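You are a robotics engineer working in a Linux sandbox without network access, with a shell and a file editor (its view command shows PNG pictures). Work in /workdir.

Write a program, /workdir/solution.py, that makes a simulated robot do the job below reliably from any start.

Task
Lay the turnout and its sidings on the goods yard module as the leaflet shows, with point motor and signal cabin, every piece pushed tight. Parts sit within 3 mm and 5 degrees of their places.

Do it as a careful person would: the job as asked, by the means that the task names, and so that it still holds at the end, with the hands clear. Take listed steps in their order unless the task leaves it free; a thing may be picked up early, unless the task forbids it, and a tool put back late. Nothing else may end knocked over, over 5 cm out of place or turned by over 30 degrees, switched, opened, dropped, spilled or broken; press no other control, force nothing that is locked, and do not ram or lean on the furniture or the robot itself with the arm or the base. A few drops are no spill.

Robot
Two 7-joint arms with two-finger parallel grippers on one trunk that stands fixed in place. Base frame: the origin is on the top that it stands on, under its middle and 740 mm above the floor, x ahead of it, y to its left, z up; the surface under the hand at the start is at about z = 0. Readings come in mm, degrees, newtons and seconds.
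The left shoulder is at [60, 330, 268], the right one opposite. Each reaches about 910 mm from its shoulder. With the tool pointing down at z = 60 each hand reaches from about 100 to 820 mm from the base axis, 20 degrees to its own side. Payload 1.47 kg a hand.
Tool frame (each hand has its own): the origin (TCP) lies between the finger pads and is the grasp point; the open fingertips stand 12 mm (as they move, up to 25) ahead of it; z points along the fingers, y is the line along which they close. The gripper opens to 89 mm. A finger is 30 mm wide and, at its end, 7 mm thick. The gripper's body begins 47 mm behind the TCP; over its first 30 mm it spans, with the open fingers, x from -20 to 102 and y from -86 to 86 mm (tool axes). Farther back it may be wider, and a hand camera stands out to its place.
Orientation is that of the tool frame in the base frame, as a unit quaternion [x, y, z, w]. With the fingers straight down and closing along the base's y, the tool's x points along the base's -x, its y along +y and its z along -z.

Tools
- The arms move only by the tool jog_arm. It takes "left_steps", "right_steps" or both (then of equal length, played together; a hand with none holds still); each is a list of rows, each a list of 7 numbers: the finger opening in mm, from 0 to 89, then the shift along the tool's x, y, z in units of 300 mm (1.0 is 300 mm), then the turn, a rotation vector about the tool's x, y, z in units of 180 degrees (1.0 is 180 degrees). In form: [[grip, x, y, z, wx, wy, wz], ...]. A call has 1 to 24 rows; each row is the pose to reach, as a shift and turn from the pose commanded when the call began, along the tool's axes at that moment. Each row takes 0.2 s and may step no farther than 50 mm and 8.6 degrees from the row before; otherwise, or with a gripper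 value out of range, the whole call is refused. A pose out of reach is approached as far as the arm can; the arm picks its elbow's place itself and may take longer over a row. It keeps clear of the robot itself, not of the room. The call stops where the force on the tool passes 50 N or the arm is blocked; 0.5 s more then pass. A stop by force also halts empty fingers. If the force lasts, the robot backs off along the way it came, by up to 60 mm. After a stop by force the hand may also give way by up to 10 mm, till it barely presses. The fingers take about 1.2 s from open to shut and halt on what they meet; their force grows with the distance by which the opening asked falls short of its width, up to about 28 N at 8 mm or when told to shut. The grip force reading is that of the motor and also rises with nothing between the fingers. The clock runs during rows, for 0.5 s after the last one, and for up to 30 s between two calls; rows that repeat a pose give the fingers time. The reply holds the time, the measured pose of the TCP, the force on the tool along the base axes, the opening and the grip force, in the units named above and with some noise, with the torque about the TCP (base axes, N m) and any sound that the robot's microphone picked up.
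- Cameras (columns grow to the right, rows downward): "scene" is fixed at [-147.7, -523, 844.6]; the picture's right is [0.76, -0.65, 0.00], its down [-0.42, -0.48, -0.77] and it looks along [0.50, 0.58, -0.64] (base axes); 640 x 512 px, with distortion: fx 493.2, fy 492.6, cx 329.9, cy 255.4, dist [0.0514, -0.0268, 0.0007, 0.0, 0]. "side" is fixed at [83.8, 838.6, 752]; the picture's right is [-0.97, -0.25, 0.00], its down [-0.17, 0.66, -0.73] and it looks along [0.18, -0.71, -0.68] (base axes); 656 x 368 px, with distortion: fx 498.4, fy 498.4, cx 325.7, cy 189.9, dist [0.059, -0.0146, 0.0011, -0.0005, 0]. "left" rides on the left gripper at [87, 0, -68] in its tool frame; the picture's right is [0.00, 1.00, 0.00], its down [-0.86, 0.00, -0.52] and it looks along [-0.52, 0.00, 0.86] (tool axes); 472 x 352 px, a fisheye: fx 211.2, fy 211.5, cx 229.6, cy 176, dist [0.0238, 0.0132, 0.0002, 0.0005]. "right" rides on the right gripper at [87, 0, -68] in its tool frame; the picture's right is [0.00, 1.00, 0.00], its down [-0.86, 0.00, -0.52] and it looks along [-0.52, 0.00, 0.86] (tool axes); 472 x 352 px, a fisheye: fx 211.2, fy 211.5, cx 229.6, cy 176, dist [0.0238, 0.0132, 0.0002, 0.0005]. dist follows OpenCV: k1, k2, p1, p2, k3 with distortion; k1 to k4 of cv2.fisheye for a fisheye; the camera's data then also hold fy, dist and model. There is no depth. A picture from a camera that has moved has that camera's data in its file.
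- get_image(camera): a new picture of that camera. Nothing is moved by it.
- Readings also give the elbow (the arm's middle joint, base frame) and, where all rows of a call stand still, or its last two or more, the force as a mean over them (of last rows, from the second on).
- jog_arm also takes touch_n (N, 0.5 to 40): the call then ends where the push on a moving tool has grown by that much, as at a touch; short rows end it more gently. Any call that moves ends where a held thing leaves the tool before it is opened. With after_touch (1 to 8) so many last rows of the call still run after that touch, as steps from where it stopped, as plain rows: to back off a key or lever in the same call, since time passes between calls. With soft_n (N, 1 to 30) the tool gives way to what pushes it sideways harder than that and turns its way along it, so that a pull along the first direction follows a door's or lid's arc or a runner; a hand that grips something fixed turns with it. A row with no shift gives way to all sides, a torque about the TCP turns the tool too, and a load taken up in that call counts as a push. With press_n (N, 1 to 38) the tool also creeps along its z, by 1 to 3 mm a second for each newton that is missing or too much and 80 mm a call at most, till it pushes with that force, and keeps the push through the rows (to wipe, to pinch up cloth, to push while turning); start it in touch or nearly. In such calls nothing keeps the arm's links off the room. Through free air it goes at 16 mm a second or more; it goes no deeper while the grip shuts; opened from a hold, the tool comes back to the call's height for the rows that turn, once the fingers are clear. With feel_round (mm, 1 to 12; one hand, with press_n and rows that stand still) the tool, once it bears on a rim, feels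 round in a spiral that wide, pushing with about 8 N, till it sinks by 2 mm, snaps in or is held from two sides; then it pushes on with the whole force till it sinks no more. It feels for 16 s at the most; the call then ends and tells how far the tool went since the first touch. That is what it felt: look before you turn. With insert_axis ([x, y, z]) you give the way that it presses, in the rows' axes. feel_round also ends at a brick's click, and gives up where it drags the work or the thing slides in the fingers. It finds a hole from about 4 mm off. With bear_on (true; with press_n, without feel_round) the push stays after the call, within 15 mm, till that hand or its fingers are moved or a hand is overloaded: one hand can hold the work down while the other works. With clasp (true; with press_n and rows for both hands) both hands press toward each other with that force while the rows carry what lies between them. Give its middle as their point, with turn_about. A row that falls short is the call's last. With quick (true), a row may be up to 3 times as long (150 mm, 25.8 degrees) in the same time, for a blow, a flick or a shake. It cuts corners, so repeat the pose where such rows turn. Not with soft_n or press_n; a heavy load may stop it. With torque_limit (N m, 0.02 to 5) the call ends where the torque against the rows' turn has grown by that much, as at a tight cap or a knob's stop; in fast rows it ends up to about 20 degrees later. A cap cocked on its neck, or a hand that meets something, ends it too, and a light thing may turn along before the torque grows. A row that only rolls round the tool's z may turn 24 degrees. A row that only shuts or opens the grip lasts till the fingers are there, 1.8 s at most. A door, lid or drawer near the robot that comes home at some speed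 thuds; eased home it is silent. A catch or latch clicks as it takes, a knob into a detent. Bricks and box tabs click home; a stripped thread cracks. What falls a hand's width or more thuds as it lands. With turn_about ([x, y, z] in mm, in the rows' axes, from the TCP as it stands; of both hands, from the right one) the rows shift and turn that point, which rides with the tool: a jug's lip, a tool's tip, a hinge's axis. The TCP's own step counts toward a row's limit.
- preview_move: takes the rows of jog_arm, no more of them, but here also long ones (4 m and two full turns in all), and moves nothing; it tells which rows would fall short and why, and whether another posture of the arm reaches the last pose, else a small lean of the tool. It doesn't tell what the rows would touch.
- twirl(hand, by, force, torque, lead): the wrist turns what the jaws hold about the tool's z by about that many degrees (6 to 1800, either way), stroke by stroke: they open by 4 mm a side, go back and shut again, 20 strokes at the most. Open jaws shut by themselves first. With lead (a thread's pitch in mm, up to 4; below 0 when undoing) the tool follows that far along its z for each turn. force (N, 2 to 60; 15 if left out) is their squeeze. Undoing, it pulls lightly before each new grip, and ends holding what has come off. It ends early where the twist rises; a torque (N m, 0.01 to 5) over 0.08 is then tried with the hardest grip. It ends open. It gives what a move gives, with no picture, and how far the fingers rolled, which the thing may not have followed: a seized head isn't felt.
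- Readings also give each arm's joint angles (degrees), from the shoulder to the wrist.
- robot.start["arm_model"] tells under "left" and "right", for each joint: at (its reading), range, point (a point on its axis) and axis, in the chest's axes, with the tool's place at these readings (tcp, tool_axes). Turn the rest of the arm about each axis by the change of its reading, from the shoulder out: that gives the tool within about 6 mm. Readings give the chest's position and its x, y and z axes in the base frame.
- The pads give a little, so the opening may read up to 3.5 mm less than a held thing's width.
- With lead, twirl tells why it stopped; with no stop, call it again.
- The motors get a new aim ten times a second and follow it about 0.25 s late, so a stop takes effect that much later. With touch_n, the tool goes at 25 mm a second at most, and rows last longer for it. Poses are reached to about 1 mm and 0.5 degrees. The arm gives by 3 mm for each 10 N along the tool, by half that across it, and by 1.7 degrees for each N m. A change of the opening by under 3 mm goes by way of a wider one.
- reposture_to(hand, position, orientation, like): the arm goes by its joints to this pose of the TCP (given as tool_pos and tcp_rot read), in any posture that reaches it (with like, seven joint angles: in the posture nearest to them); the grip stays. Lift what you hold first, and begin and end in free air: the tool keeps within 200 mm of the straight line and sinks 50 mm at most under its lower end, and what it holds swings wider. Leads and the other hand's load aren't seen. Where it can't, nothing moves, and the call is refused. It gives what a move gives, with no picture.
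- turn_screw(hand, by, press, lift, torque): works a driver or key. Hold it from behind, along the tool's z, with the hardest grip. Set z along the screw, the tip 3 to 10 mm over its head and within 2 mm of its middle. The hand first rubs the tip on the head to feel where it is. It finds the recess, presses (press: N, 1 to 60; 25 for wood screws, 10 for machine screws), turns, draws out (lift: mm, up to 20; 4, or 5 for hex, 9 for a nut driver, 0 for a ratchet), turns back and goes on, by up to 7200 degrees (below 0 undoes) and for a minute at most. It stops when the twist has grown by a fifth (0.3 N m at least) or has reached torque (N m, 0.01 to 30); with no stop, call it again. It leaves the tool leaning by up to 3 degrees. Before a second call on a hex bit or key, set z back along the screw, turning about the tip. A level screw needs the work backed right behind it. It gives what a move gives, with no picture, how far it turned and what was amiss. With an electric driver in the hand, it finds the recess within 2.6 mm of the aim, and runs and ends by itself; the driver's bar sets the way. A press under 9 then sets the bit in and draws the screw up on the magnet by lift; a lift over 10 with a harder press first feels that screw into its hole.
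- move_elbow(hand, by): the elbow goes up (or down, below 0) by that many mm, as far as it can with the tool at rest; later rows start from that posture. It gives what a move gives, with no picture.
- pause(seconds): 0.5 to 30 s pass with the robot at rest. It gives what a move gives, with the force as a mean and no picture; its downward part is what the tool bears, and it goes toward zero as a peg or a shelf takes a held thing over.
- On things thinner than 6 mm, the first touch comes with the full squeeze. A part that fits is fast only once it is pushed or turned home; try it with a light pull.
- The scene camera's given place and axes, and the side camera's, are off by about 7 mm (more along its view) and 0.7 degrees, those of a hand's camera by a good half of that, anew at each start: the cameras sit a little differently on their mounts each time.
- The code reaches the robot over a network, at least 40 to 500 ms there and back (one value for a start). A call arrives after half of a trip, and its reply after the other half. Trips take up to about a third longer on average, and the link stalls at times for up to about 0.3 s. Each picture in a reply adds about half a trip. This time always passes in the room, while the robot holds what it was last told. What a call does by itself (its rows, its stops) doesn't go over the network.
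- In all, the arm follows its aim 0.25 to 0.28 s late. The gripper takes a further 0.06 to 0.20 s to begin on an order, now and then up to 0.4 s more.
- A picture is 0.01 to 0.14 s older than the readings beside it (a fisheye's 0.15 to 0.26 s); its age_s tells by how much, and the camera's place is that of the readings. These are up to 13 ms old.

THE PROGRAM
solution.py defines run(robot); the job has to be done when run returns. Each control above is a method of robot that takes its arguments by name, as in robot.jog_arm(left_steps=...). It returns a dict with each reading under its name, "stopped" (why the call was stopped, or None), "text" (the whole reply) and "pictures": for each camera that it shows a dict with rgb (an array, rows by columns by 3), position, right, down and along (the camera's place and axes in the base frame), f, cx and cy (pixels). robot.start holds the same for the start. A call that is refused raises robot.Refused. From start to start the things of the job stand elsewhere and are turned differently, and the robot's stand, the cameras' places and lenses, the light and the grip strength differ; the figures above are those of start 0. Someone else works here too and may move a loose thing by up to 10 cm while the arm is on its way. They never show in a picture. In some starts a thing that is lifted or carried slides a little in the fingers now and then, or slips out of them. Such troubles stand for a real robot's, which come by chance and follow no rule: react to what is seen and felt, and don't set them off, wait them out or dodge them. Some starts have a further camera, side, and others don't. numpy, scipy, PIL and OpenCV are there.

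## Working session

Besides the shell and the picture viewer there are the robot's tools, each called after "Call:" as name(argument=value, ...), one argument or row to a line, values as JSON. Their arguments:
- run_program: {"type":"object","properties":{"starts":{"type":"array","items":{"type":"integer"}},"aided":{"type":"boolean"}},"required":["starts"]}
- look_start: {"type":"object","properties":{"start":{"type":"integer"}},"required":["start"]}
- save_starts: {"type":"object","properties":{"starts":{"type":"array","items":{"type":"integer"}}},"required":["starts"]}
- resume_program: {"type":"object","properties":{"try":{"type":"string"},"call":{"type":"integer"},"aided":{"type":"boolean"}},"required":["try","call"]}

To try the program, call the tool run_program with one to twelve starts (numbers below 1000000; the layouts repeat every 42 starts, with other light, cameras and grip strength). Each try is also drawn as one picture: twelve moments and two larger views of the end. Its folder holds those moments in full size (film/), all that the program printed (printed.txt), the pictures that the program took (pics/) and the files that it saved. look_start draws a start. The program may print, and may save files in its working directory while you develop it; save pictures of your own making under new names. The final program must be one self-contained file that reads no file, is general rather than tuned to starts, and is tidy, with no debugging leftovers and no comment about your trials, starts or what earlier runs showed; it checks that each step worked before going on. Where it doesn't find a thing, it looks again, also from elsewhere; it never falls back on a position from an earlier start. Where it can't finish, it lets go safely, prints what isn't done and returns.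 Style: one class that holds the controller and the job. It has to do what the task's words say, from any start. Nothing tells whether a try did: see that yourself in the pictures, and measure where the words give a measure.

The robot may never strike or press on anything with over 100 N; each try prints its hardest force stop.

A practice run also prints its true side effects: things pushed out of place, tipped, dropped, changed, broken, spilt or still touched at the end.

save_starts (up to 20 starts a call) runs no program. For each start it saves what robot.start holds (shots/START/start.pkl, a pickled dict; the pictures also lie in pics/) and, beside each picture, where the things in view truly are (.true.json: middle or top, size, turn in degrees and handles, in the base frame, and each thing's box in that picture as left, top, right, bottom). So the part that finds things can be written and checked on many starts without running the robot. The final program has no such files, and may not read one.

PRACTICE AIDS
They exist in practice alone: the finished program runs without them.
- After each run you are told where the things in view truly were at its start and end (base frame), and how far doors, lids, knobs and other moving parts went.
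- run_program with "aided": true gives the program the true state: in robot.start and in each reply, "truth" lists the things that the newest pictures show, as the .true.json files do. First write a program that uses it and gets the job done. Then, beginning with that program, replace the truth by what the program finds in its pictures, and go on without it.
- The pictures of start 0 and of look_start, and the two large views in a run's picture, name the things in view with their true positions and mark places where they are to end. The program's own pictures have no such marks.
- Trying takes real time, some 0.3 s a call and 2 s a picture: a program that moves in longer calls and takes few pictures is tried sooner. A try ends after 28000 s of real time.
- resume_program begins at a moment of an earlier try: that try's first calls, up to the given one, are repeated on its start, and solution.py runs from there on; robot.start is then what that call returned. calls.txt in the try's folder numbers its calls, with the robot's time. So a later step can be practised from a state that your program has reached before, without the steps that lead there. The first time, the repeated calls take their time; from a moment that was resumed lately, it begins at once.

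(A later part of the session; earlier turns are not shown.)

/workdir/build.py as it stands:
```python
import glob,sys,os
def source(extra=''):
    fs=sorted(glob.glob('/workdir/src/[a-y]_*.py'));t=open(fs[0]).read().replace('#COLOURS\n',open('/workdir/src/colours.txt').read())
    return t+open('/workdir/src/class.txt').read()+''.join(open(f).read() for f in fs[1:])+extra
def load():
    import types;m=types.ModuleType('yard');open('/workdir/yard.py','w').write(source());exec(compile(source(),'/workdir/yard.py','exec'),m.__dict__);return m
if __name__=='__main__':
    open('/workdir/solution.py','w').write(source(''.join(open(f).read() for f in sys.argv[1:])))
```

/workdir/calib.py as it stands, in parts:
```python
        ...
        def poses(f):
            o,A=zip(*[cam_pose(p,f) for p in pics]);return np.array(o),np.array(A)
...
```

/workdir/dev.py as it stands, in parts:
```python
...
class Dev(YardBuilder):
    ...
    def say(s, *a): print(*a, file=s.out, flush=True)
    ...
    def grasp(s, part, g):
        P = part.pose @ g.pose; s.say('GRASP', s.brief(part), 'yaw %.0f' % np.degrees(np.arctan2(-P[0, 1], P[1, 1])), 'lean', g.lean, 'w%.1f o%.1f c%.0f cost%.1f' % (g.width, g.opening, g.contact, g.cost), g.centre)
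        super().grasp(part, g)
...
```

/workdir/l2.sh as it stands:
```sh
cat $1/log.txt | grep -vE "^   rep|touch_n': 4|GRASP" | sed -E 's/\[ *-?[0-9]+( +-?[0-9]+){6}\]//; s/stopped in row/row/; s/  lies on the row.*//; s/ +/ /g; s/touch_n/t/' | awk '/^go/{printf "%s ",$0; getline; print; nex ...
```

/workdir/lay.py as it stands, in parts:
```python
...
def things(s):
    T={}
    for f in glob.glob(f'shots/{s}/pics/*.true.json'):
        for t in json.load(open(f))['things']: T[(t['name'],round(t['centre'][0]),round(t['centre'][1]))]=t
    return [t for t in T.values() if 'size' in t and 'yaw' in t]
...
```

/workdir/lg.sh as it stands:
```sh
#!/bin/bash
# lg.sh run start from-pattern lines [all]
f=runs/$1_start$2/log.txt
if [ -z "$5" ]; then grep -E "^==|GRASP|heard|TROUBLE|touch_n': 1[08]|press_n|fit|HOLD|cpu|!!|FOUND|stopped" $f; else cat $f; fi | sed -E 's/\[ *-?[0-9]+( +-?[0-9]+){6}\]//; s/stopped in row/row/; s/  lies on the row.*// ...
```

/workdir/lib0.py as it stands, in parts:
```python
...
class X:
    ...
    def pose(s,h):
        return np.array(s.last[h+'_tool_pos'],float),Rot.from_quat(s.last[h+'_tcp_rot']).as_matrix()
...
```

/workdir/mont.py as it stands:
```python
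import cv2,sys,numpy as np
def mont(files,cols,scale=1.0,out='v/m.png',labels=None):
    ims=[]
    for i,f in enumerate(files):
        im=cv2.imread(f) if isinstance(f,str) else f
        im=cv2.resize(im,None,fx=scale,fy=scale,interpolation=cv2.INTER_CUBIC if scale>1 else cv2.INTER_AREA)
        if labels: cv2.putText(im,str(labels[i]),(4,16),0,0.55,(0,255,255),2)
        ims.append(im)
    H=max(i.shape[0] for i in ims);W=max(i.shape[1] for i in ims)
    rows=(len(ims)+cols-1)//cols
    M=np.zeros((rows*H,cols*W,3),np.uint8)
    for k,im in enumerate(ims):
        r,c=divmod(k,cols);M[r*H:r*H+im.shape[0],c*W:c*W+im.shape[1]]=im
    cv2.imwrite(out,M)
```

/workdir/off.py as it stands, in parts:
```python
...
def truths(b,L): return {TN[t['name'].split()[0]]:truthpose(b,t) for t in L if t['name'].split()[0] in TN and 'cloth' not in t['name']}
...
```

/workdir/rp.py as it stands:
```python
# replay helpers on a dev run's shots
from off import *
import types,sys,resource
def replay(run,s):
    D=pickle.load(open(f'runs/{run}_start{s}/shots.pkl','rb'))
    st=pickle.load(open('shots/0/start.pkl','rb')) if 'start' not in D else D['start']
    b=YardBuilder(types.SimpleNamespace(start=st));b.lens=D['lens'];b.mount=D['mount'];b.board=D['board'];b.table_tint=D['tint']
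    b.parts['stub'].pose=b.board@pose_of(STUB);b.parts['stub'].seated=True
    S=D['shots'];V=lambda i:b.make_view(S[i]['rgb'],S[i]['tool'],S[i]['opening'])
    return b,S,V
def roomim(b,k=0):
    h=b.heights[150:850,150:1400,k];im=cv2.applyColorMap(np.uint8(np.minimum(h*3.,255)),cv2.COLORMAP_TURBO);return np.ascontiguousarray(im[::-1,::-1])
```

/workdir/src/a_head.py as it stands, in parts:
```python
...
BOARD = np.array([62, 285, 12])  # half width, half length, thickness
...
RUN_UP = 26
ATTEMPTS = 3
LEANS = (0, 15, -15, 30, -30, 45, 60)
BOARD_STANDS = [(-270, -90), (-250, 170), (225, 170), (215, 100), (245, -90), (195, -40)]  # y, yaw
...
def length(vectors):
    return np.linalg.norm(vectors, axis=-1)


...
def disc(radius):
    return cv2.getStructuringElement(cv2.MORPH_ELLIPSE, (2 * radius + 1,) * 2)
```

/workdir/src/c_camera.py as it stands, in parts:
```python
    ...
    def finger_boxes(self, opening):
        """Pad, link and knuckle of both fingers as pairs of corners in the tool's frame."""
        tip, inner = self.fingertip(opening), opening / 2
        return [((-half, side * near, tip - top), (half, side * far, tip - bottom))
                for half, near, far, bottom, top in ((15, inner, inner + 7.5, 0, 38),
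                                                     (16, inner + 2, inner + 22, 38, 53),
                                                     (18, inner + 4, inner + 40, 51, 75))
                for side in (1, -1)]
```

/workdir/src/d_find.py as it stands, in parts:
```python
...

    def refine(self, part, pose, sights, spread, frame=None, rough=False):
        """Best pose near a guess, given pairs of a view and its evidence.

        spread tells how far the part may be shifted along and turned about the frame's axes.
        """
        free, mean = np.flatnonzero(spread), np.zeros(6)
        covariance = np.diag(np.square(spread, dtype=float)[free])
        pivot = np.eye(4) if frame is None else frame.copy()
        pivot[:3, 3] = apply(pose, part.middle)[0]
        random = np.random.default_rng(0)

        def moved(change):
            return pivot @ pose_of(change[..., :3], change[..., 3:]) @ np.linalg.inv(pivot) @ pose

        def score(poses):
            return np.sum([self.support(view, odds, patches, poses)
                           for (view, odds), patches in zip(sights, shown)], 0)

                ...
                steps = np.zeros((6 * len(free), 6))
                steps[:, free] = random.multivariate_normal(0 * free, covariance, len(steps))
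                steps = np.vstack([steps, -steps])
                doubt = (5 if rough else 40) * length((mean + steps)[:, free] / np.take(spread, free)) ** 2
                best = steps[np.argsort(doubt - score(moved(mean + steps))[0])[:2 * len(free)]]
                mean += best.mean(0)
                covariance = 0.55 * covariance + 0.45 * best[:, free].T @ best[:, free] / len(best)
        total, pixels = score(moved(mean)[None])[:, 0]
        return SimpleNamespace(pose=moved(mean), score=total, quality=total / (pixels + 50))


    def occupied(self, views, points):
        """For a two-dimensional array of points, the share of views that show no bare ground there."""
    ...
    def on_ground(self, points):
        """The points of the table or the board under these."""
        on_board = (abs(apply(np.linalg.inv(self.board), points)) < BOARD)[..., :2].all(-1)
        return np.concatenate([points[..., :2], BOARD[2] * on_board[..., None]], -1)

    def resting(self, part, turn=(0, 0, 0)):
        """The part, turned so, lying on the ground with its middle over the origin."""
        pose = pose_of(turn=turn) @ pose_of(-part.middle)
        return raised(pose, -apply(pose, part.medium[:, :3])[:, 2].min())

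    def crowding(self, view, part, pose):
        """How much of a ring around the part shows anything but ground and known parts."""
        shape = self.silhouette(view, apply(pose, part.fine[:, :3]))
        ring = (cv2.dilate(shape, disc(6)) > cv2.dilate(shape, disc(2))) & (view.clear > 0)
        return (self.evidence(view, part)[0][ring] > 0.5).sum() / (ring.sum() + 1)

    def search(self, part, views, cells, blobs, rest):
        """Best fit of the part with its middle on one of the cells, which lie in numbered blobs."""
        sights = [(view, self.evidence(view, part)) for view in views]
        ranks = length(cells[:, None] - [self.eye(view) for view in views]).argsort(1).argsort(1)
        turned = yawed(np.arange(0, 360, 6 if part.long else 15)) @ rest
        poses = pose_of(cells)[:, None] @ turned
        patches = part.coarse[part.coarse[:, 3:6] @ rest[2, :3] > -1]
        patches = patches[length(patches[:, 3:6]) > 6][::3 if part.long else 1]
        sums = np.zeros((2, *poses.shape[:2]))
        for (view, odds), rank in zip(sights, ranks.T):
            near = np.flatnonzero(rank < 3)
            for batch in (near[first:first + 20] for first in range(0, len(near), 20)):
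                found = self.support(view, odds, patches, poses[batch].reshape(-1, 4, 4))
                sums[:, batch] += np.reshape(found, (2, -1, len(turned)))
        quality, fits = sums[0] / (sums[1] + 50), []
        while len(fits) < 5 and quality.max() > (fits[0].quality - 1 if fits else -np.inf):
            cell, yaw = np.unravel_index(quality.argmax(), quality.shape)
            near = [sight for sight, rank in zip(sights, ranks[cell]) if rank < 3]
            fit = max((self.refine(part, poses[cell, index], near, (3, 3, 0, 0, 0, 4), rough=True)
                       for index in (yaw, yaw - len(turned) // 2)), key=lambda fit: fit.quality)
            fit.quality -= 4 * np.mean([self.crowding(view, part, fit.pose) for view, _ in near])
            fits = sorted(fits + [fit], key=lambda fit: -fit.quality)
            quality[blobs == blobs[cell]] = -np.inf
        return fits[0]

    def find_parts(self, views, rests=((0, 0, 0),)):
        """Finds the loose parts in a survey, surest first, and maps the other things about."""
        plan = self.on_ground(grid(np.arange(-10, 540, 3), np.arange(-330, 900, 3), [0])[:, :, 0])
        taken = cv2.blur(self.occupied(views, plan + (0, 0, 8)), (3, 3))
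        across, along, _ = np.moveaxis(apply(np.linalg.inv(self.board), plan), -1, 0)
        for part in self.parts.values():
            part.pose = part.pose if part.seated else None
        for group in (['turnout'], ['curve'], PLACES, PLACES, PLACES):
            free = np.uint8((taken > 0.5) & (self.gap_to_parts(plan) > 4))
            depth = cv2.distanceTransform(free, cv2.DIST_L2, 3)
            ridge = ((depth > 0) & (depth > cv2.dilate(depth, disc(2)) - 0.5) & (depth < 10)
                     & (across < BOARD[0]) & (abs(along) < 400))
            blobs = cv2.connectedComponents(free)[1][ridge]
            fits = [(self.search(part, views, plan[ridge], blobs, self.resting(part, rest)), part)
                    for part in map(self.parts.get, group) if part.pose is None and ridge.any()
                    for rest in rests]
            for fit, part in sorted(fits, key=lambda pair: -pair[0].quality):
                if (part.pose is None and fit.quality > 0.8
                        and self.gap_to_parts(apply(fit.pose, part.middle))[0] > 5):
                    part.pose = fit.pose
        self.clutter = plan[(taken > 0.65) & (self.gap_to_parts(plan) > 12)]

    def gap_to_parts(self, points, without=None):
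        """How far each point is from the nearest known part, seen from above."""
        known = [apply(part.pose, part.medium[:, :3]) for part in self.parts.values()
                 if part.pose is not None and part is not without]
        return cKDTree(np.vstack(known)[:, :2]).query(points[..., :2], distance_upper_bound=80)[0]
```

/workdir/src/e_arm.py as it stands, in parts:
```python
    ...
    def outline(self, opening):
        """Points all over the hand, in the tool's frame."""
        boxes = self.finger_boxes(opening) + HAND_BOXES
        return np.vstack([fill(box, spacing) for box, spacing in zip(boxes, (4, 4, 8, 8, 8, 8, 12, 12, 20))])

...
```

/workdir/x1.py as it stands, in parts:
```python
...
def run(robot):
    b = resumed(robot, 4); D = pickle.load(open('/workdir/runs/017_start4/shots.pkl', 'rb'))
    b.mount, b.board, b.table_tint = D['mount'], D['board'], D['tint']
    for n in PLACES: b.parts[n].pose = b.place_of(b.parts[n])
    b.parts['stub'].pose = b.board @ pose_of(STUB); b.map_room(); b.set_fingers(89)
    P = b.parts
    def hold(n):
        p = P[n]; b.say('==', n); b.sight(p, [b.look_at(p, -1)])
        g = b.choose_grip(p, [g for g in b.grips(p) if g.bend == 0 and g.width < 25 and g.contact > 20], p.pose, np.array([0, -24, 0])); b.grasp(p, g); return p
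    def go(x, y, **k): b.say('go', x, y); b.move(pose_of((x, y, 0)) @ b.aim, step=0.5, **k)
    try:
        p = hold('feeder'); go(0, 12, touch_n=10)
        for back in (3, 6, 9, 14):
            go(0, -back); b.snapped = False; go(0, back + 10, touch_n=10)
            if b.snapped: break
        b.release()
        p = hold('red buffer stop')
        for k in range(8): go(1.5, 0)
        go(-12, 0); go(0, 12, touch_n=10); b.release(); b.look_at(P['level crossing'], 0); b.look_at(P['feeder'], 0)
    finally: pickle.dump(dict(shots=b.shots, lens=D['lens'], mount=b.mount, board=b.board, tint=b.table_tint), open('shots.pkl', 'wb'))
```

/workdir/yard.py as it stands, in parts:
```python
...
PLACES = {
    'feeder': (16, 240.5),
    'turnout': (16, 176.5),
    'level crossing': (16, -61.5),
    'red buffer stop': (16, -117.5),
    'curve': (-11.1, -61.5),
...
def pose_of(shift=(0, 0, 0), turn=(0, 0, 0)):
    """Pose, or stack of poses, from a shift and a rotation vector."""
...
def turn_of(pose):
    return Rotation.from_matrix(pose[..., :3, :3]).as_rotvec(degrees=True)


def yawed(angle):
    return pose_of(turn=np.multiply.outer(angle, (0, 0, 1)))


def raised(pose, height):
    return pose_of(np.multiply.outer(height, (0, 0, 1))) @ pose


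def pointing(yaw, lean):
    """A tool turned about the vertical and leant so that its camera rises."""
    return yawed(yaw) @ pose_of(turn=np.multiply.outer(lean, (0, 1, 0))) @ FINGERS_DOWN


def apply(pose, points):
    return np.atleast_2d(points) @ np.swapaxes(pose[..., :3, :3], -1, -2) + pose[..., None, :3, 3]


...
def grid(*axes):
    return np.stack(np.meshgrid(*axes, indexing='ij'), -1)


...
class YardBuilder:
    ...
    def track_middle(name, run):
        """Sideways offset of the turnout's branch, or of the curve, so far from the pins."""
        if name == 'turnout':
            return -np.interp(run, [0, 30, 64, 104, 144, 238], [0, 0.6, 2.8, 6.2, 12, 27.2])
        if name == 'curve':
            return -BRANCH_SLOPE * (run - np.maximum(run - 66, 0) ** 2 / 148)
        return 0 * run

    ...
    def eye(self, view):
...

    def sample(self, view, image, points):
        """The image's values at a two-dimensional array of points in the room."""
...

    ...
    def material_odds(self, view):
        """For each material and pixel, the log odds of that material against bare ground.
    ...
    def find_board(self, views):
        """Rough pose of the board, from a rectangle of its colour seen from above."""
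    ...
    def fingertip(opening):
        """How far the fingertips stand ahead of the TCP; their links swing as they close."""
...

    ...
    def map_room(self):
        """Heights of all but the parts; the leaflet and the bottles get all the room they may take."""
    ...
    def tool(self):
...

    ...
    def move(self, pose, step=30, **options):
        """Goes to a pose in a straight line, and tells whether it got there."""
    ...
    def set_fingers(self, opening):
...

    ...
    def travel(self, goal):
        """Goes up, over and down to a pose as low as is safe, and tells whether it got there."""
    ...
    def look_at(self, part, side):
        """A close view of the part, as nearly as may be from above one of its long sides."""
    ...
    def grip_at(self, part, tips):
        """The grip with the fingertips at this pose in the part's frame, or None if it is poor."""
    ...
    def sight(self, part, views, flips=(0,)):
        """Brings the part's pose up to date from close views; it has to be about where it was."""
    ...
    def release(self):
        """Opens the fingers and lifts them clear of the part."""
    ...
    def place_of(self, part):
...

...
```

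View /workdir/v/m.png

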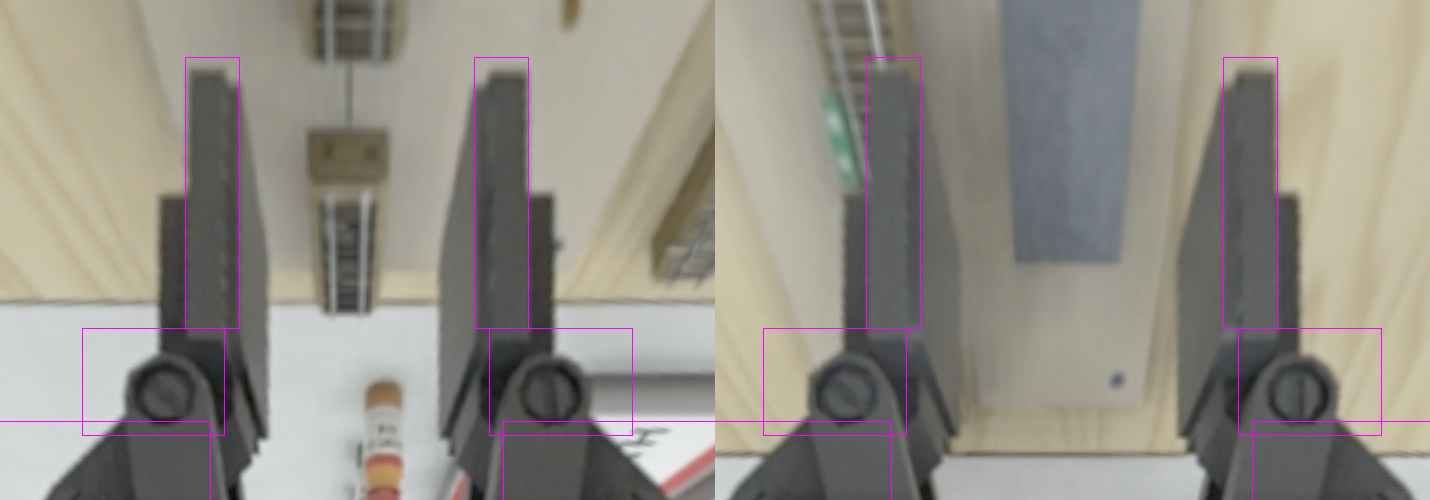

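```bash
cd /workdir; cat > t6.py <<'E'
from rp import *
from mont import mont
b,S,V=replay('017',22);ims=[]
op=np.array([s['opening'] for s in S])
for want in (14,89):
    i=np.flatnonzero(abs(op-want)<1)[-1 if want<20 else 9];s=S[i];v=V(i);o=s['opening'];tip=b.fingertip(o)
    ys=o/2+np.arange(-10,30,0.1);zs=np.arange(tip+5,tip-35,-0.1)
    for sg in (1,-1):
        G=grid([15.],sg*ys,zs)[0].transpose(1,0,2);im=b.sample(v,s['rgb'][...,::-1].copy(),apply(v.tool,G))
        im=np.uint8(255*(im/255.)**0.55)
        for k in range(0,400,50): im[k,::6]=im[::6,k]=(255,0,255)
        ims.append(im[:,:370])
    print(o,tip)
mont(ims,4,1)
E
OMP_NUM_THREADS=1 python t6.py
```

```text
13.9 25.261782176345047
88.7 12.435228728464256
```

View /workdir/v/m.png

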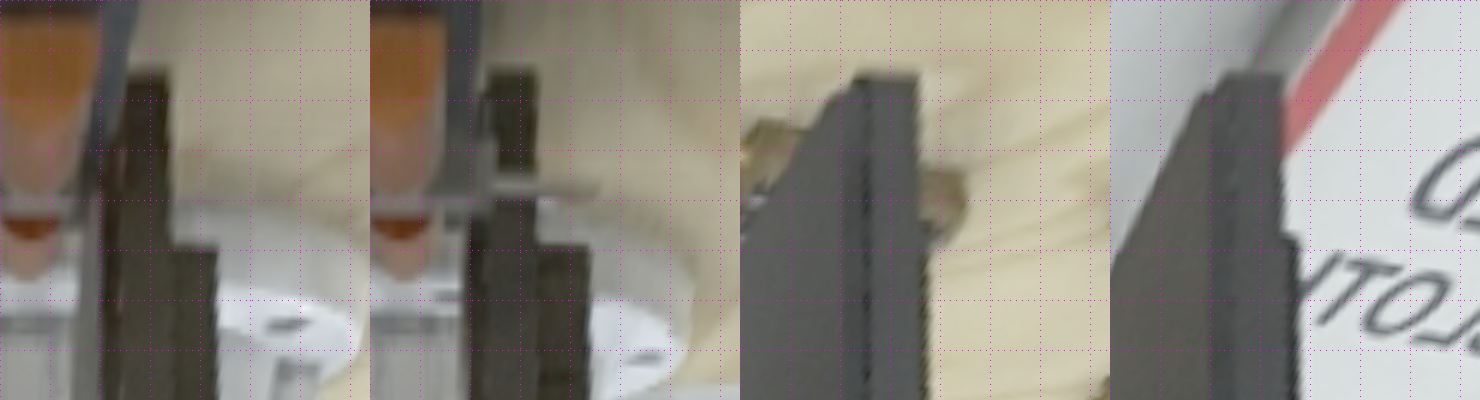

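```bash
cd /workdir; ./lg.sh 017 4 "== curve" 40 all | grep -B3 -A1 "GRASP" | tail -5 | cut -c1-120; awk '$2>470 && $2<486' runs/017_start4/calls.txt | cut -c1-60
python - <<'E'
f='/workdir/src/c_camera.py';t=open(f).read()
t=t.replace('"""Pad, link and knuckle of','"""Pad, rib, link and knuckle of').replace("""((15, inner, inner + 7.5, 0, 38),
""","""((15, inner, inner + 7.5, 0, 38),
                                                     (9, inner + 7, inner + 13.5, 8, 38),
""");open(f,'w').write(t)
f='/workdir/src/e_arm.py';t=open(f).read()
t=t.replace("zip(boxes, (4, 4, 8, 8, 8, 8, 12, 12, 20))","zip(boxes, [4] * 4 + [8] * 4 + [12, 12, 20])");open(f,'w').write(t)
E
```

```text
 jog 473 {'t': 3} [412.9, 110.5, 40.6] [-0.3 -0.2 4.1] F [0.6, 0.4, -0.2] o 22.1 ["row 20
 jog 475 [412.9, 110.5, 40.6] [0. 0. 0.] F [0.5, 0.4, -0.7] o 33.5 
 jog 477 [413.0, 111.8, 99.4] [ 0.1 1.3 -1.2] F [0.2, 0.8, -0.3] o 33.5 
GRASP cur(415.6 114.2 0.1) yaw -99 lean 0 w22.1 o29.1 c29 cost3.4 [-10.2 -61. 9.3]
 rep 482 [414.1, 118.6, 99.4] 3.0 F [0.9, 0.5, -0.5] o 33.5 
205 473.4 s jog_arm
206 475.4 s jog_arm
207 477.4 s jog_arm
208 481.7 s reposture_to
209 483.4 s jog_arm
210 485.3 s pause
```

```bash
cd /workdir; python - <<'E'
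f='/workdir/x1.py';t=open(f).read()
a=t.index("        p = hold('feeder'); go(0, 12");z=t.index("    finally")
t=t[:a]+"""        for n in list(PLACES)[5:]: P[n].pose = None
        p = P['curve']; p.pose = pose_of((-4.3, -25.6, 0)) @ p.pose; b.map_room()
        def tg(p, s):
            sl = (b.track_middle(p.name, s + 1) - b.track_middle(p.name, s - 1)) / 2 * (p.name == 'curve')
            g = b.grip_at(p, pose_of((b.track_middle(p.name, s), -s, 2.5), (0, 0, np.degrees(np.arctan(sl)))) @ pointing(-90, 0))
            g.lean = 0; g.cost = 0; g.opening = g.width + 7; return g, np.degrees(np.arctan(sl))
        def off(p): e = np.linalg.inv(b.place_of(p)) @ p.pose; return '%.2f' % turn_of(e)[2], e[:2, 3]
        def two(p): b.sight(p, [b.look_at(p, -1), b.look_at(p, 1)])
        two(p)
        for s in (124, 110, 95, 80, 61, 95):
            g, a = tg(p, s); b.say('# before', off(p)); b.grasp(p, g); T = b.tool(); o = b.readings['left_opening']; b.release(); two(p)
            b.say('# s', s, 'model tangent %.2f' % a, 'real %.2f' % (np.degrees(np.arctan2(-T[0, 1], T[1, 1])) + 90 - np.degrees(np.arctan2(p.pose[1, 0], p.pose[0, 0]))), 'w %.1f' % g.width, o)
        g, a = tg(p, 95); g.opening = g.width + 5; b.grasp(p, g); pl = b.place_of(p); F = (pl @ yawed(-9.46))[:3, :3]
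        for al, st in ((-11, 4), (12, 1)): b.say('go', al); b.move(pose_of(F @ (0, al, 0)) @ pl @ b.held.pose, step=st, touch_n=10)
        b.release(); two(p); b.say('#', off(p))
        p = hold('feeder'); go(0, -3); b.release()
        b.set_fingers(0); b.travel(b.place_of(p) @ pose_of((0, -48, 17 + 25 + 12)) @ pointing(90, 0))
        b.say('go down'); b.move(raised(b.aim, -18), step=1, touch_n=5); b.say('go press'); b.move(raised(b.aim, -1.5)); go(0, 4); go(0, 2); b.move(raised(b.aim, 40))
"""+t[z:]
open(f,'w').write(t)
E
python build.py dev.py x1.py
```

```text
(no output)
```

Call:
resume_program(
  try="017_start4",
  call=207,
)

```text
start 4: the program ran to its end; ended at 688 s after 151 calls; force stops 0; side effects: none; picture: runs/022_start4/film.png
truly, at the start (base frame, mm): feeder track section middle [209.0, 432.0, 10.0], turned 22.0 degrees; turnout section middle [326.0, 415.0, 9.0], turned 5.0 degrees; level crossing section middle [253.0, 255.0, 9.0], turned -22.0 degrees; red buffer stop middle [249.0, 140.0, 13.0], turned -27.0 degrees; curved track section middle [335.0, 171.0, 9.0], turned 6.0 degrees; concrete buffer stop middle [124.0, 158.0, 14.0], turned 27.0 degrees; point motor middle [222.0, 348.0, 9.0], turned 110.0 degrees; signal cabin middle [127.0, 458.0, 23.0], turned -17.0 degrees; grey cleaning caddy middle [187.0, 715.0, 12.0], turned -90.0 degrees; pier footing middle [365.0, -112.0, 11.0], turned -91.0 degrees; stone abutment middle [250.0, -114.0, 31.0], turned 94.0 degrees; goods yard leaflet middle [629.0, 202.0, 133.0], turned -93.0 degrees; pier footing middle [365.0, -174.0, 11.0], turned -91.0 degrees; girder span middle [297.0, -165.0, 8.0], turned -92.0 degrees; swab tube middle [437.0, 691.0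, 43.0], turned -90.0 degrees; rail cleaner bottle middle [437.0, 752.0, 48.0], turned -90.0 degrees
truly, at the end (base frame, mm): feeder track section middle [456.0, 478.0, 22.0], turned 0.0 degrees; turnout section middle [443.0, 327.0, 21.0], turned 0.0 degrees; level crossing section middle [457.0, 180.0, 21.0], turned 0.0 degrees; red buffer stop middle [458.0, 129.0, 25.0], turned 0.0 degrees; curved track section middle [419.0, 130.0, 21.0], turned 0.0 degrees; concrete buffer stop middle [124.0, 158.0, 14.0], turned 27.0 degrees; point motor middle [222.0, 348.0, 9.0], turned 110.0 degrees; signal cabin middle [127.0, 458.0, 23.0], turned -17.0 degrees; oil bottle middle [437.0, 636.0, 36.0], turned -90.0 degrees; swab tube middle [437.0, 691.0, 43.0], turned -90.0 degrees; rail cleaner bottle middle [437.0, 752.0, 48.0], turned -90.0 degrees; goods yard leaflet middle [629.0, 202.0, 133.0], turned -93.0 degrees; grey cleaning caddy middle [187.0, 715.0, 12.0], turned -90.0 degrees; track deck middle [242.0, -357.0, 8.0], turned -90.0 degrees; girder span middle [297.0, -293.0, 8.0], turned -92.0 degrees
```

```bash
cd /workdir; bash l2.sh runs/022_start4
```

```text
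# before ('-1.75', array([ -2.1, -26.3]))
# s 124 model tangent -2.06 real -2.13 w 22.6 22.4
# before ('-1.14', array([ -3. , -26.5]))
# s 110 model tangent -3.87 real -3.80 w 22.5 22.5
# before ('-0.85', array([ -3.6, -25.9]))
# s 95 model tangent -5.79 real -6.00 w 22.5 22.1
# before ('-0.19', array([ -4.5, -25.8]))
# s 80 model tangent -7.70 real -6.93 w 22.3 22.0
# before ('-0.96', array([ -3.7, -26. ]))
# s 61 model tangent -9.46 real -9.01 w 22.1 21.9
# before ('-1.40', array([ -2.5, -26.3]))
# s 95 model tangent -5.79 real -5.95 w 22.5 22.5
go -11  jog 639 {'t': 10} [412.5, 100.6, 40.3] [0.1 0.1 0.2] F [-0.9, 0.7, 1.0] o 22.0 
go 12  jog 642 {'t': 10} [413.3, 103.7, 40.2] [ -2.9 -19.5 0.1] F [-0.7, -1.1, 0.3] o 22.0 ["row 10
# ('0.28', array([-1.2, -7.6]))
== feeder
go 0 -3  jog 674 [455.9, 481.3, 39.4] [ 0.2 -0.1 -0.4] F [0.6, -0.5, 0.6] o 21.9 ['heard: pop']
go down  jog 683 {'t': 5} [455.5, 460.8, 54.2] [-0.4 0.7 6.2] F [1.1, -0.1, 1.0] o 0.2 ["row 16
go press  jog 684 [455.5, 460.8, 54.2] [0. 0. 1.5] F [-0.9, 0.3, 1.7] o 0.2 
go 0 4  jog 686 [456.1, 463.4, 54.4] [ 0.6 -1.4 1.7] F [-0.8, -1.3, 3.4] o 0.2 
go 0 2  jog 687 [456.2, 466.0, 54.2] [ 0.7 -0.8 1.5] F [-0.6, -2.3, 3.0] o 0.2 
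```

```bash
cd /workdir; for s in 4 1 6; do echo "# $s"; ./lg.sh 017 $s "== turnout" 400 all | awk '/== point/{exit} /^==/{print} /t.: 10/{print} /heard: snap/{getline; print; getline; getline; print}' | cut -c1-75; done | head -75
```

```text
# 4
== turnout
 jog 204 {'t': 10} [456.5, 416.5, 43.0] [1.2 0.8 0.1] F [0.3, 0.4, -0.9] o 
 jog 209 {'t': 10} [455.5, 426.6, 42.9] [ 0.3 -12.1 0. ] F [0.4, 0.2, 0.4] 
 jog 211 [455.6, 426.5, 43.9] [ 0.1 -0.1 1. ] F [-0.2, 0.0, -0.4] o 33.9 
 fit tur [26] q1.79 s12863 d [1.4 2.5 0. ] [0. 0. 0.3] off [0.5 2.4 0. ] -0
== level crossing
 jog 304 {'t': 10} [455.7, 170.2, 40.7] [-0.3 -0.3 0.4] F [-0.5, 1.3, 0.1] 
 jog 309 {'t': 10} [456.4, 180.5, 40.2] [ 0.4 -13. -0.1] F [0.6, -1.2, 0.6]
 jog 311 [456.3, 180.6, 39.2] [-0.1 0.1 -1. ] F [0.0, -0.4, -0.8] o 32.6 
 fit lev [33] q1.54 s2984 d [ 0. -0.4 0. ] [0. 0. 0.] off [ 0.4 -1.5 -0. ] 
== red buffer stop
 jog 407 {'t': 10} [456.6, 112.8, 38.8] [0.6 0.9 0. ] F [-0.3, 0.3, -0.7] o
 jog 412 {'t': 10} [455.9, 122.7, 39.5] [ -0.1 -12.2 0.7] F [0.0, -1.4, 0.5
 jog 414 [455.8, 122.5, 38.9] [-0.1 -0.2 -0.6] F [-0.1, 0.2, 0.4] o 32.8 
 fit red [40] q2.46 s4316 d [-0.1 -0.1 0. ] [ 0. 0. -0.6] off [-0.2 -0.3 0.
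== curve
 jog 499 {'t': 10} [415.6, 134.4, 39.3] [-1.3 0.7 0.3] F [-0.4, 0.2, 0.0] o
 jog 504 {'t': 10} [418.5, 144.1, 39.4] [ -2.1 -12.3 0.4] F [1.2, -1.0, 0.5
 jog 506 [418.0, 144.2, 38.0] [-0.5 0.1 -1.4] F [-2.3, 1.0, 0.3] o 28.9 
 fit cur [47] q2.64 s11268 d [ 2.7 -0. 0. ] [0. 0. 0.2] off [ 2.6 -0.6 0. ]
== concrete buffer stop
 jog 587 {'t': 10} [412.1, 30.2, 40.2] [0. 0.1 0.2] F [0.1, -0.2, -0.6] o 2
 jog 592 {'t': 10} [411.6, 36.1, 40.6] [ -0.5 -17. 0.6] F [0.0, 0.0, -0.5] 
 jog 593 {'t': 10} [414.1, 29.7, 40.0] [ 0.5 -0.4 0. ] F [0.6, 1.1, 2.3] o 
 jog 599 {'t': 10} [413.9, 41.3, 40.1] [ 0.3 -11.8 0.1] F [-0.4, -1.3, 1.6]
 jog 601 [414.1, 42.0, 38.1] [ 0.2 0.7 -2. ] F [0.0, 0.0, -0.2] o 32.7 
 fit con [54] q1.94 s3227 d [0. 0.4 0. ] [ 0. 0. -0.4] off [1.9 0.5 0. ] -0
# 1
== turnout
== turnout
== turnout
 jog 457 {'t': 10} [455.5, 415.2, 42.8] [ 0.3 -0. -0.3] F [0.5, -0.6, 0.9] 
 jog 462 {'t': 10} [455.7, 425.5, 42.9] [ 0.5 -12.7 -0.2] F [1.1, -0.8, -0.
 jog 465 [455.7, 425.9, 43.8] [0. 0.4 0.9] F [-0.4, -0.6, -1.1] o 33.8 
 fit tur [46] q2.33 s10033 d [0.7 0.3 0. ] [0. 0. 0.4] off [ 0.1 -0.4 0. ] 
== level crossing
 jog 568 {'t': 10} [455.5, 171.4, 39.8] [-0.4 0.3 0. ] F [-0.1, 0.5, -0.5] 
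 jog 573 {'t': 10} [455.8, 182.2, 40.1] [ -0.1 -11.9 0.3] F [-0.4, -1.6, 0.
 jog 576 [455.9, 182.2, 40.2] [0.1 0. 0.1] F [-0.5, -0.6, -0.2] o 33.1 
 fit lev [53] q1.35 s2787 d [0.6 0.4 0. ] [ 0. 0. -0.5] off [0.6 0.4 0. ] -
== red buffer stop
 jog 672 {'t': 10} [455.4, 111.9, 39.8] [-0.5 0. 0.2] F [-0.3, 0.1, -0.2] o
 jog 678 {'t': 10} [455.9, 122.7, 39.9] [ 0. -12.2 0.3] F [-0.1, -0.8, 1.2]
 jog 680 [456.0, 122.8, 39.7] [ 0.1 0.1 -0.2] F [-0.6, 0.7, 0.1] o 32.8 
 fit red [60] q2.49 s4582 d [0.2 0.5 0. ] [ 0. 0. -1.] off [ 0.3 0.2 -0. ] 
== curve
 jog 778 {'t': 10} [415.3, 125.6, 40.0] [-0.3 -0.2 0.1] F [-0.3, 0.2, 0.1] 
 jog 783 {'t': 10} [417.2, 135.9, 40.1] [ -2.1 -12.6 0.2] F [-0.1, -1.5, 0.
 jog 785 [417.0, 135.9, 39.9] [-0.2 0. -0.2] F [-0.6, 0.9, 0.2] o 29.3 
 fit cur [67] q2.56 s11508 d [2. 0.2 0. ] [ 0. 0. -0.7] off [ 1.8 -0.7 0. ]
== concrete buffer stop
 jog 879 {'t': 10} [412.1, 30.2, 40.0] [0.2 0.1 0.1] F [-0.6, 0.5, 1.1] o 2
 jog 883 {'t': 10} [410.5, 35.4, 40.2] [ -1.4 -17.7 0.3] F [-0.2, 0.0, -0.1
 jog 885 {'t': 10} [414.8, 29.7, 40.7] [ 1.4 -0.4 0.8] F [-0.1, 0.9, 2.4] o
 jog 890 {'t': 10} [413.5, 36.8, 40.6] [ 0.1 -16.3 0.7] F [-1.0, -1.9, 0.6]
 jog 892 {'t': 10} [413.7, 32.2, 40.6] [3.3 2.1 0.7] F [0.5, 1.7, 4.0] o 22
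 jog 898 {'t': 10} [409.5, 43.4, 40.4] [-0.9 -9.7 0.5] F [0.8, -0.7, 1.8] o
 jog 900 [409.5, 43.4, 38.1] [ 0. 0. -2.3] F [0.4, 0.1, 1.0] o 33.2 
 fit con [74] q2.01 s3593 d [ 1.6 -1.4 0. ] [ 0. 0. -0.4] off [-0.8 0.9 0. 
# 6
== turnout
 jog 209 {'t': 10} [455.0, 517.3, 42.9] [-0.2 1.2 0.1] F [0.7, 0.4, 0.9] o 
 jog 214 {'t': 10} [455.5, 527.3, 43.0] [ 0.4 -11.8 0.2] F [0.7, -1.3, 0.5]
 jog 216 [454.0, 527.3, 43.7] [-1.5 0. 0.7] F [-1.1, 0.5, 0.8] o 34.1 
 fit tur [26] q2.20 s15309 d [1.6 2.1 0. ] [0. 0. 0.2] off [0.7 2.1 0. ] -0
== level crossing
 jog 307 {'t': 10} [456.4, 271.7, 40.4] [0.6 1. 0.1] F [-0.2, -0.1, -0.1] o
 jog 313 {'t': 10} [455.7, 281.6, 40.6] [ -0.1 -12.1 0.3] F [0.2, -1.0, 0.4
 jog 315 [455.8, 281.6, 40.6] [0.1 0. 0. ] F [0.2, 0.0, -0.1] o 33.0 
 fit lev [33] q1.33 s2482 d [0.2 0.4 0. ] [0. 0. 0.5] off [0. 0.2 0. ] 0.4
== red buffer stop
 jog 401 {'t': 10} [455.4, 212.8, 40.8] [-0.4 0.1 0.9] F [0.9, 0.4, 0.3] o 
 jog 406 {'t': 10} [455.9, 224.0, 40.4] [ 0.1 -11.7 0.5] F [0.8, -0.5, 1.0]
 jog 408 [455.9, 223.9, 40.3] [ 0. -0.1 -0.1] F [0.1, 0.1, 0.8] o 33.1 
```

```bash
cd /workdir; grep -A22 "^GRASP poi" runs/017_start22/log.txt | grep -E "^   (rep|jog)" | sed -n '1p;15,24p' | cut -c1-260; python - <<'E'
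import pickle,numpy as np
np.set_printoptions(suppress=True,precision=2)
a=pickle.load(open('/workdir/shots/0/start.pkl','rb'))['arm_model']['left']
print(np.array(a['range']).T,np.array(a['point']).round(),a['at'],a['tcp'])
E
grep -h -E "out of reach|refused" runs/01[5-7]*/log.txt | cut -c1-200
```

```text
   rep 657  [102.7, 152.4, 72.3] 142.0 [  85  -31  -24  171   -1   54 -144] F [-0.2, -0.2, 0.0] o 32.8 
   jog 744  [93.5, 239.2, 91.7] [ 0.3  0.1 -0.2] [ 73 -39  -1 174  -2  76  -1] F [0.4, 0.0, 0.3] o 24.8 
   jog 751  [93.1, 239.6, 71.7] [ 0.1  0.4 -0.2] [ 73 -35  -1 175  -2  69  -1] F [-0.5, 0.3, 0.7] o 24.8 
   jog 755 {'touch_n': 4} [92.9, 238.8, 32.4] [-0.1 -0.4  0.5] [ 73 -23   0 177  -2  56  -1] F [-1.1, 0.4, -0.5] o 24.8 
   jog 757  [92.8, 238.9, 32.5] [-0.2 -0.3  0.6] [ 73 -23   0 177  -2  56  -1] F [0.4, 0.4, -0.4] o 13.9 
   jog 762  [92.6, 238.9, 45.5] [  -0.4   -0.3 -162. ] [ 73 -27   0 176  -1  61  -1] F [0.1, -0.7, -0.2] o 13.9 ["left hand out of reach, approached as far as the arm can: row 1 (row 1: the arm would meet the robot's body; short by 16.0 mm and 0.0 degrees)"]
   rep 766  [180.1, 126.2, 207.4] 0.0 [ 37 -79   2 177  28  65 119] F [0.5, 0.6, -0.2] o 3.3 ['heard: thud']
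[[-175. -116. -175.   -3. -175.  -95. -175.]
 [ 175.  118.  175.  181.  175.  178.  175.]] [[ 60. 330.   0.]
 [ 60. 330.   0.]
 [ 25. 238. 276.]
 [ 71. 260. 289.]
 [377. 429. 316.]
 [377. 429. 316.]
 [442. 469. 219.]] [-69.4, -19.7, 41.22, 113.27, 12.92, 82.14, 148.32] [441.4, 469.0, 69.4]
   !! reposture_to was refused: it found no way there; nothing moved
   !! reposture_to was refused: it found no way there; nothing moved
   !! reposture_to was refused: it found no way there; nothing moved
   !! reposture_to was refused: it found no way there; nothing moved
   !! reposture_to was refused: it found no way there; nothing moved
   jog 762  [92.6, 238.9, 45.5] [  -0.4   -0.3 -162. ] [ 73 -27   0 176  -1  61  -1] F [0.1, -0.7, -0.2] o 13.9 ["left hand out of reach, approached as far as the arm can: row 1 (row 1: the arm would 
```

```bash
cd /workdir; python - <<'E'
f='/workdir/src/d_find.py';t=open(f).read()
a=t.index("        quality, fits = sums[0]");z=t.index("    def gap_to_parts")
t=t[:a]+'''        quality, fits = sums[0] / (sums[1] + 50), []
        while len(fits) < 5 and quality.max() > (fits[0].quality - 1 if fits else -np.inf):
            cell, yaw = np.unravel_index(quality.argmax(), quality.shape)
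            near = [sight for sight, rank in zip(sights, ranks[cell]) if rank < 3]
            blob = np.flatnonzero(blobs == blobs[cell])
            yaws = yaw - np.arange(0, len(turned), len(turned) // (2 if part.long else 4))
            fit = max((self.refine(part, poses[blob[quality[blob, yaw].argmax()], yaw], near,
                                   (5, 5, 0, 0, 0, 6), rough=True) for yaw in yaws),
                      key=lambda fit: fit.quality)
            fit.quality -= 4 * np.mean([self.crowding(view, part, fit.pose) for view, _ in near])
            fits = sorted(fits + [fit], key=lambda fit: -fit.quality)
            quality[blob] = -np.inf
        return fits[0]

    def find_parts(self, views):
        """Finds the loose parts in a survey, surest first, and maps the other things about."""
        plan = grid(np.arange(-10, 540, 3), np.arange(-330, 900, 3), [0])[:, :, 0]
        plan = self.on_ground(plan)
        taken = cv2.blur(self.occupied(views, plan + (0, 0, 8)), (3, 3))
        across, along, _ = np.moveaxis(apply(np.linalg.inv(self.board), plan), -1, 0)
        taken[across > BOARD[0] - 5] = 0
        for part in self.parts.values():
            part.pose = part.pose if part.seated else None
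        rounds = [(names, RESTS[:1]) for names in (['turnout'], ['curve'], PLACES, PLACES, PLACES)]
        for names, rests in rounds + [(PLACES, RESTS[1:])]:
            free = np.uint8((taken > 0.5) & (self.gap_to_parts(plan) > 4))
            depth = cv2.distanceTransform(free, cv2.DIST_L2, 3)
            ridge = (depth > cv2.dilate(depth, disc(2)) - 0.5) & (depth > 0) & (depth < 10)
            ridge &= abs(along) < 400
            blobs = cv2.connectedComponents(free)[1][ridge]
            fits = [(self.search(part, views, plan[ridge], blobs, self.resting(part, rest)), part)
                    for part in map(self.parts.get, names) if part.pose is None and ridge.any()
                    for rest in rests]
            for fit, part in sorted(fits, key=lambda pair: -pair[0].quality):
                if (part.pose is None and fit.quality > 0.8
                        and self.gap_to_parts(apply(fit.pose, part.middle))[0] > 5):
                    part.pose = fit.pose
        self.clutter = plan[(taken > 0.65) & (self.gap_to_parts(plan) > 12)]
        self.map_room()

'''+t[z:]
t=t.replace('''    def gap_to_parts(self, points, without=None):''','''    def gap_to_parts(self, points):''').replace("if part.pose is not None and part is not without]","if part.pose is not None]")
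t=t.replace("pixels + 50))\n\n\n","pixels + 50))\n\n")
# refine no longer needs a frame
t=t.replace("spread, frame=None, rough=False","spread, rough=False").replace("""        pivot = np.eye(4) if frame is None else frame.copy()
        pivot[:3, 3] = apply(pose, part.middle)[0]
""","""        pivot = pose_of(apply(pose, part.middle)[0])
""").replace("along and turned about the frame's axes","along and turned about the base's axes")
open(f,'w').write(t)
f='/workdir/src/a_head.py';t=open(f).read()
t=t.replace("ATTEMPTS = 3\n","""ATTEMPTS = 5
TIP_HEIGHTS = (2.5, 6.5)  # of the fingertips over the ground, in a deep and a shallow grip
# How a part may lie: upright, on either side, on either end, upside down.
RESTS = [(0, 0, 0), (0, 90, 0), (0, -90, 0), (90, 0, 0), (-90, 0, 0), (0, 180, 0)]
""");open(f,'w').write(t)
E
cat > t7.py <<'E'
from rp import *
from lay import things
import glob,re
for d in sys.argv[1:]:
    run,s=d.split(':');s=int(s);b,S,V=replay(run,s);T=truths(b,things(s));t=time.time()
    vs=[V(i) for i in range(len(S)) if i<8 and S[i]['tool'][2,3]>175 and not S[i]['tag']][:7]
    b.find_parts(vs);out=[]
    for n in T:
        p=b.parts[n]
        if p.pose is None: out.append(n+' NONE');continue
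        d=np.linalg.inv(T[n])@p.pose;e=length(apply(d,p.middle)[0]-p.middle);a=length(turn_of(d))
        if e>2.5 or a>4: out.append('%s %.0fmm %.0fdeg'%(n[:3],e,a))
    print(s,len(vs),len(T),'%.0fs %.0fMB'%(time.time()-t,resource.getrusage(0).ru_maxrss/1e3),' | '.join(out),flush=True)
E
export OMP_NUM_THREADS=1; python t7.py 016:3 016:5 016:7 016:8 017:0 017:1 017:4 017:6 > /tmp/a & python t7.py 017:9 017:10 017:11 017:15 017:22 017:23 017:27; wait; cat /tmp/a
```

```text
9 7 8 15s 559MB 
10 7 8 15s 565MB 
11 7 8 15s 580MB 
15 7 8 14s 589MB 
22 7 8 14s 603MB 
23 7 8 15s 603MB 
27 7 8 12s 611MB 
3 7 8 13s 547MB 
5 7 8 15s 589MB 
7 7 8 15s 589MB 
8 7 8 16s 612MB 
0 7 8 14s 612MB 
1 7 8 14s 612MB 
4 7 8 11s 612MB 
6 7 8 13s 612MB 
```

```bash
cd /workdir; cat > t6.py <<'E'
import tracemalloc
from rp import *
def m(tag): c,p=tracemalloc.get_traced_memory();print(tag,'now %.0f peak %.0f rss %.0f'%(c/1e6,p/1e6,resource.getrusage(0).ru_maxrss/1e3));tracemalloc.reset_peak()
tracemalloc.start();m('start')
b,S,V=replay('017',9);m('init');vs=[V(i) for i in range(7)];m('views');b.find_board(vs);m('board');b.map_room();m('room')
for v in vs: b.material_odds(v)
m('odds');b.find_parts(vs);m('find')
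E
OMP_NUM_THREADS=1 python t6.py
```

```text
start now 0 peak 0 rss 93
init now 67 peak 103 rss 213
views now 86 peak 94 rss 213
board now 86 peak 116 rss 218
room now 93 peak 257 rss 353
odds now 260 peak 314 rss 412
find now 261 peak 461 rss 554
```

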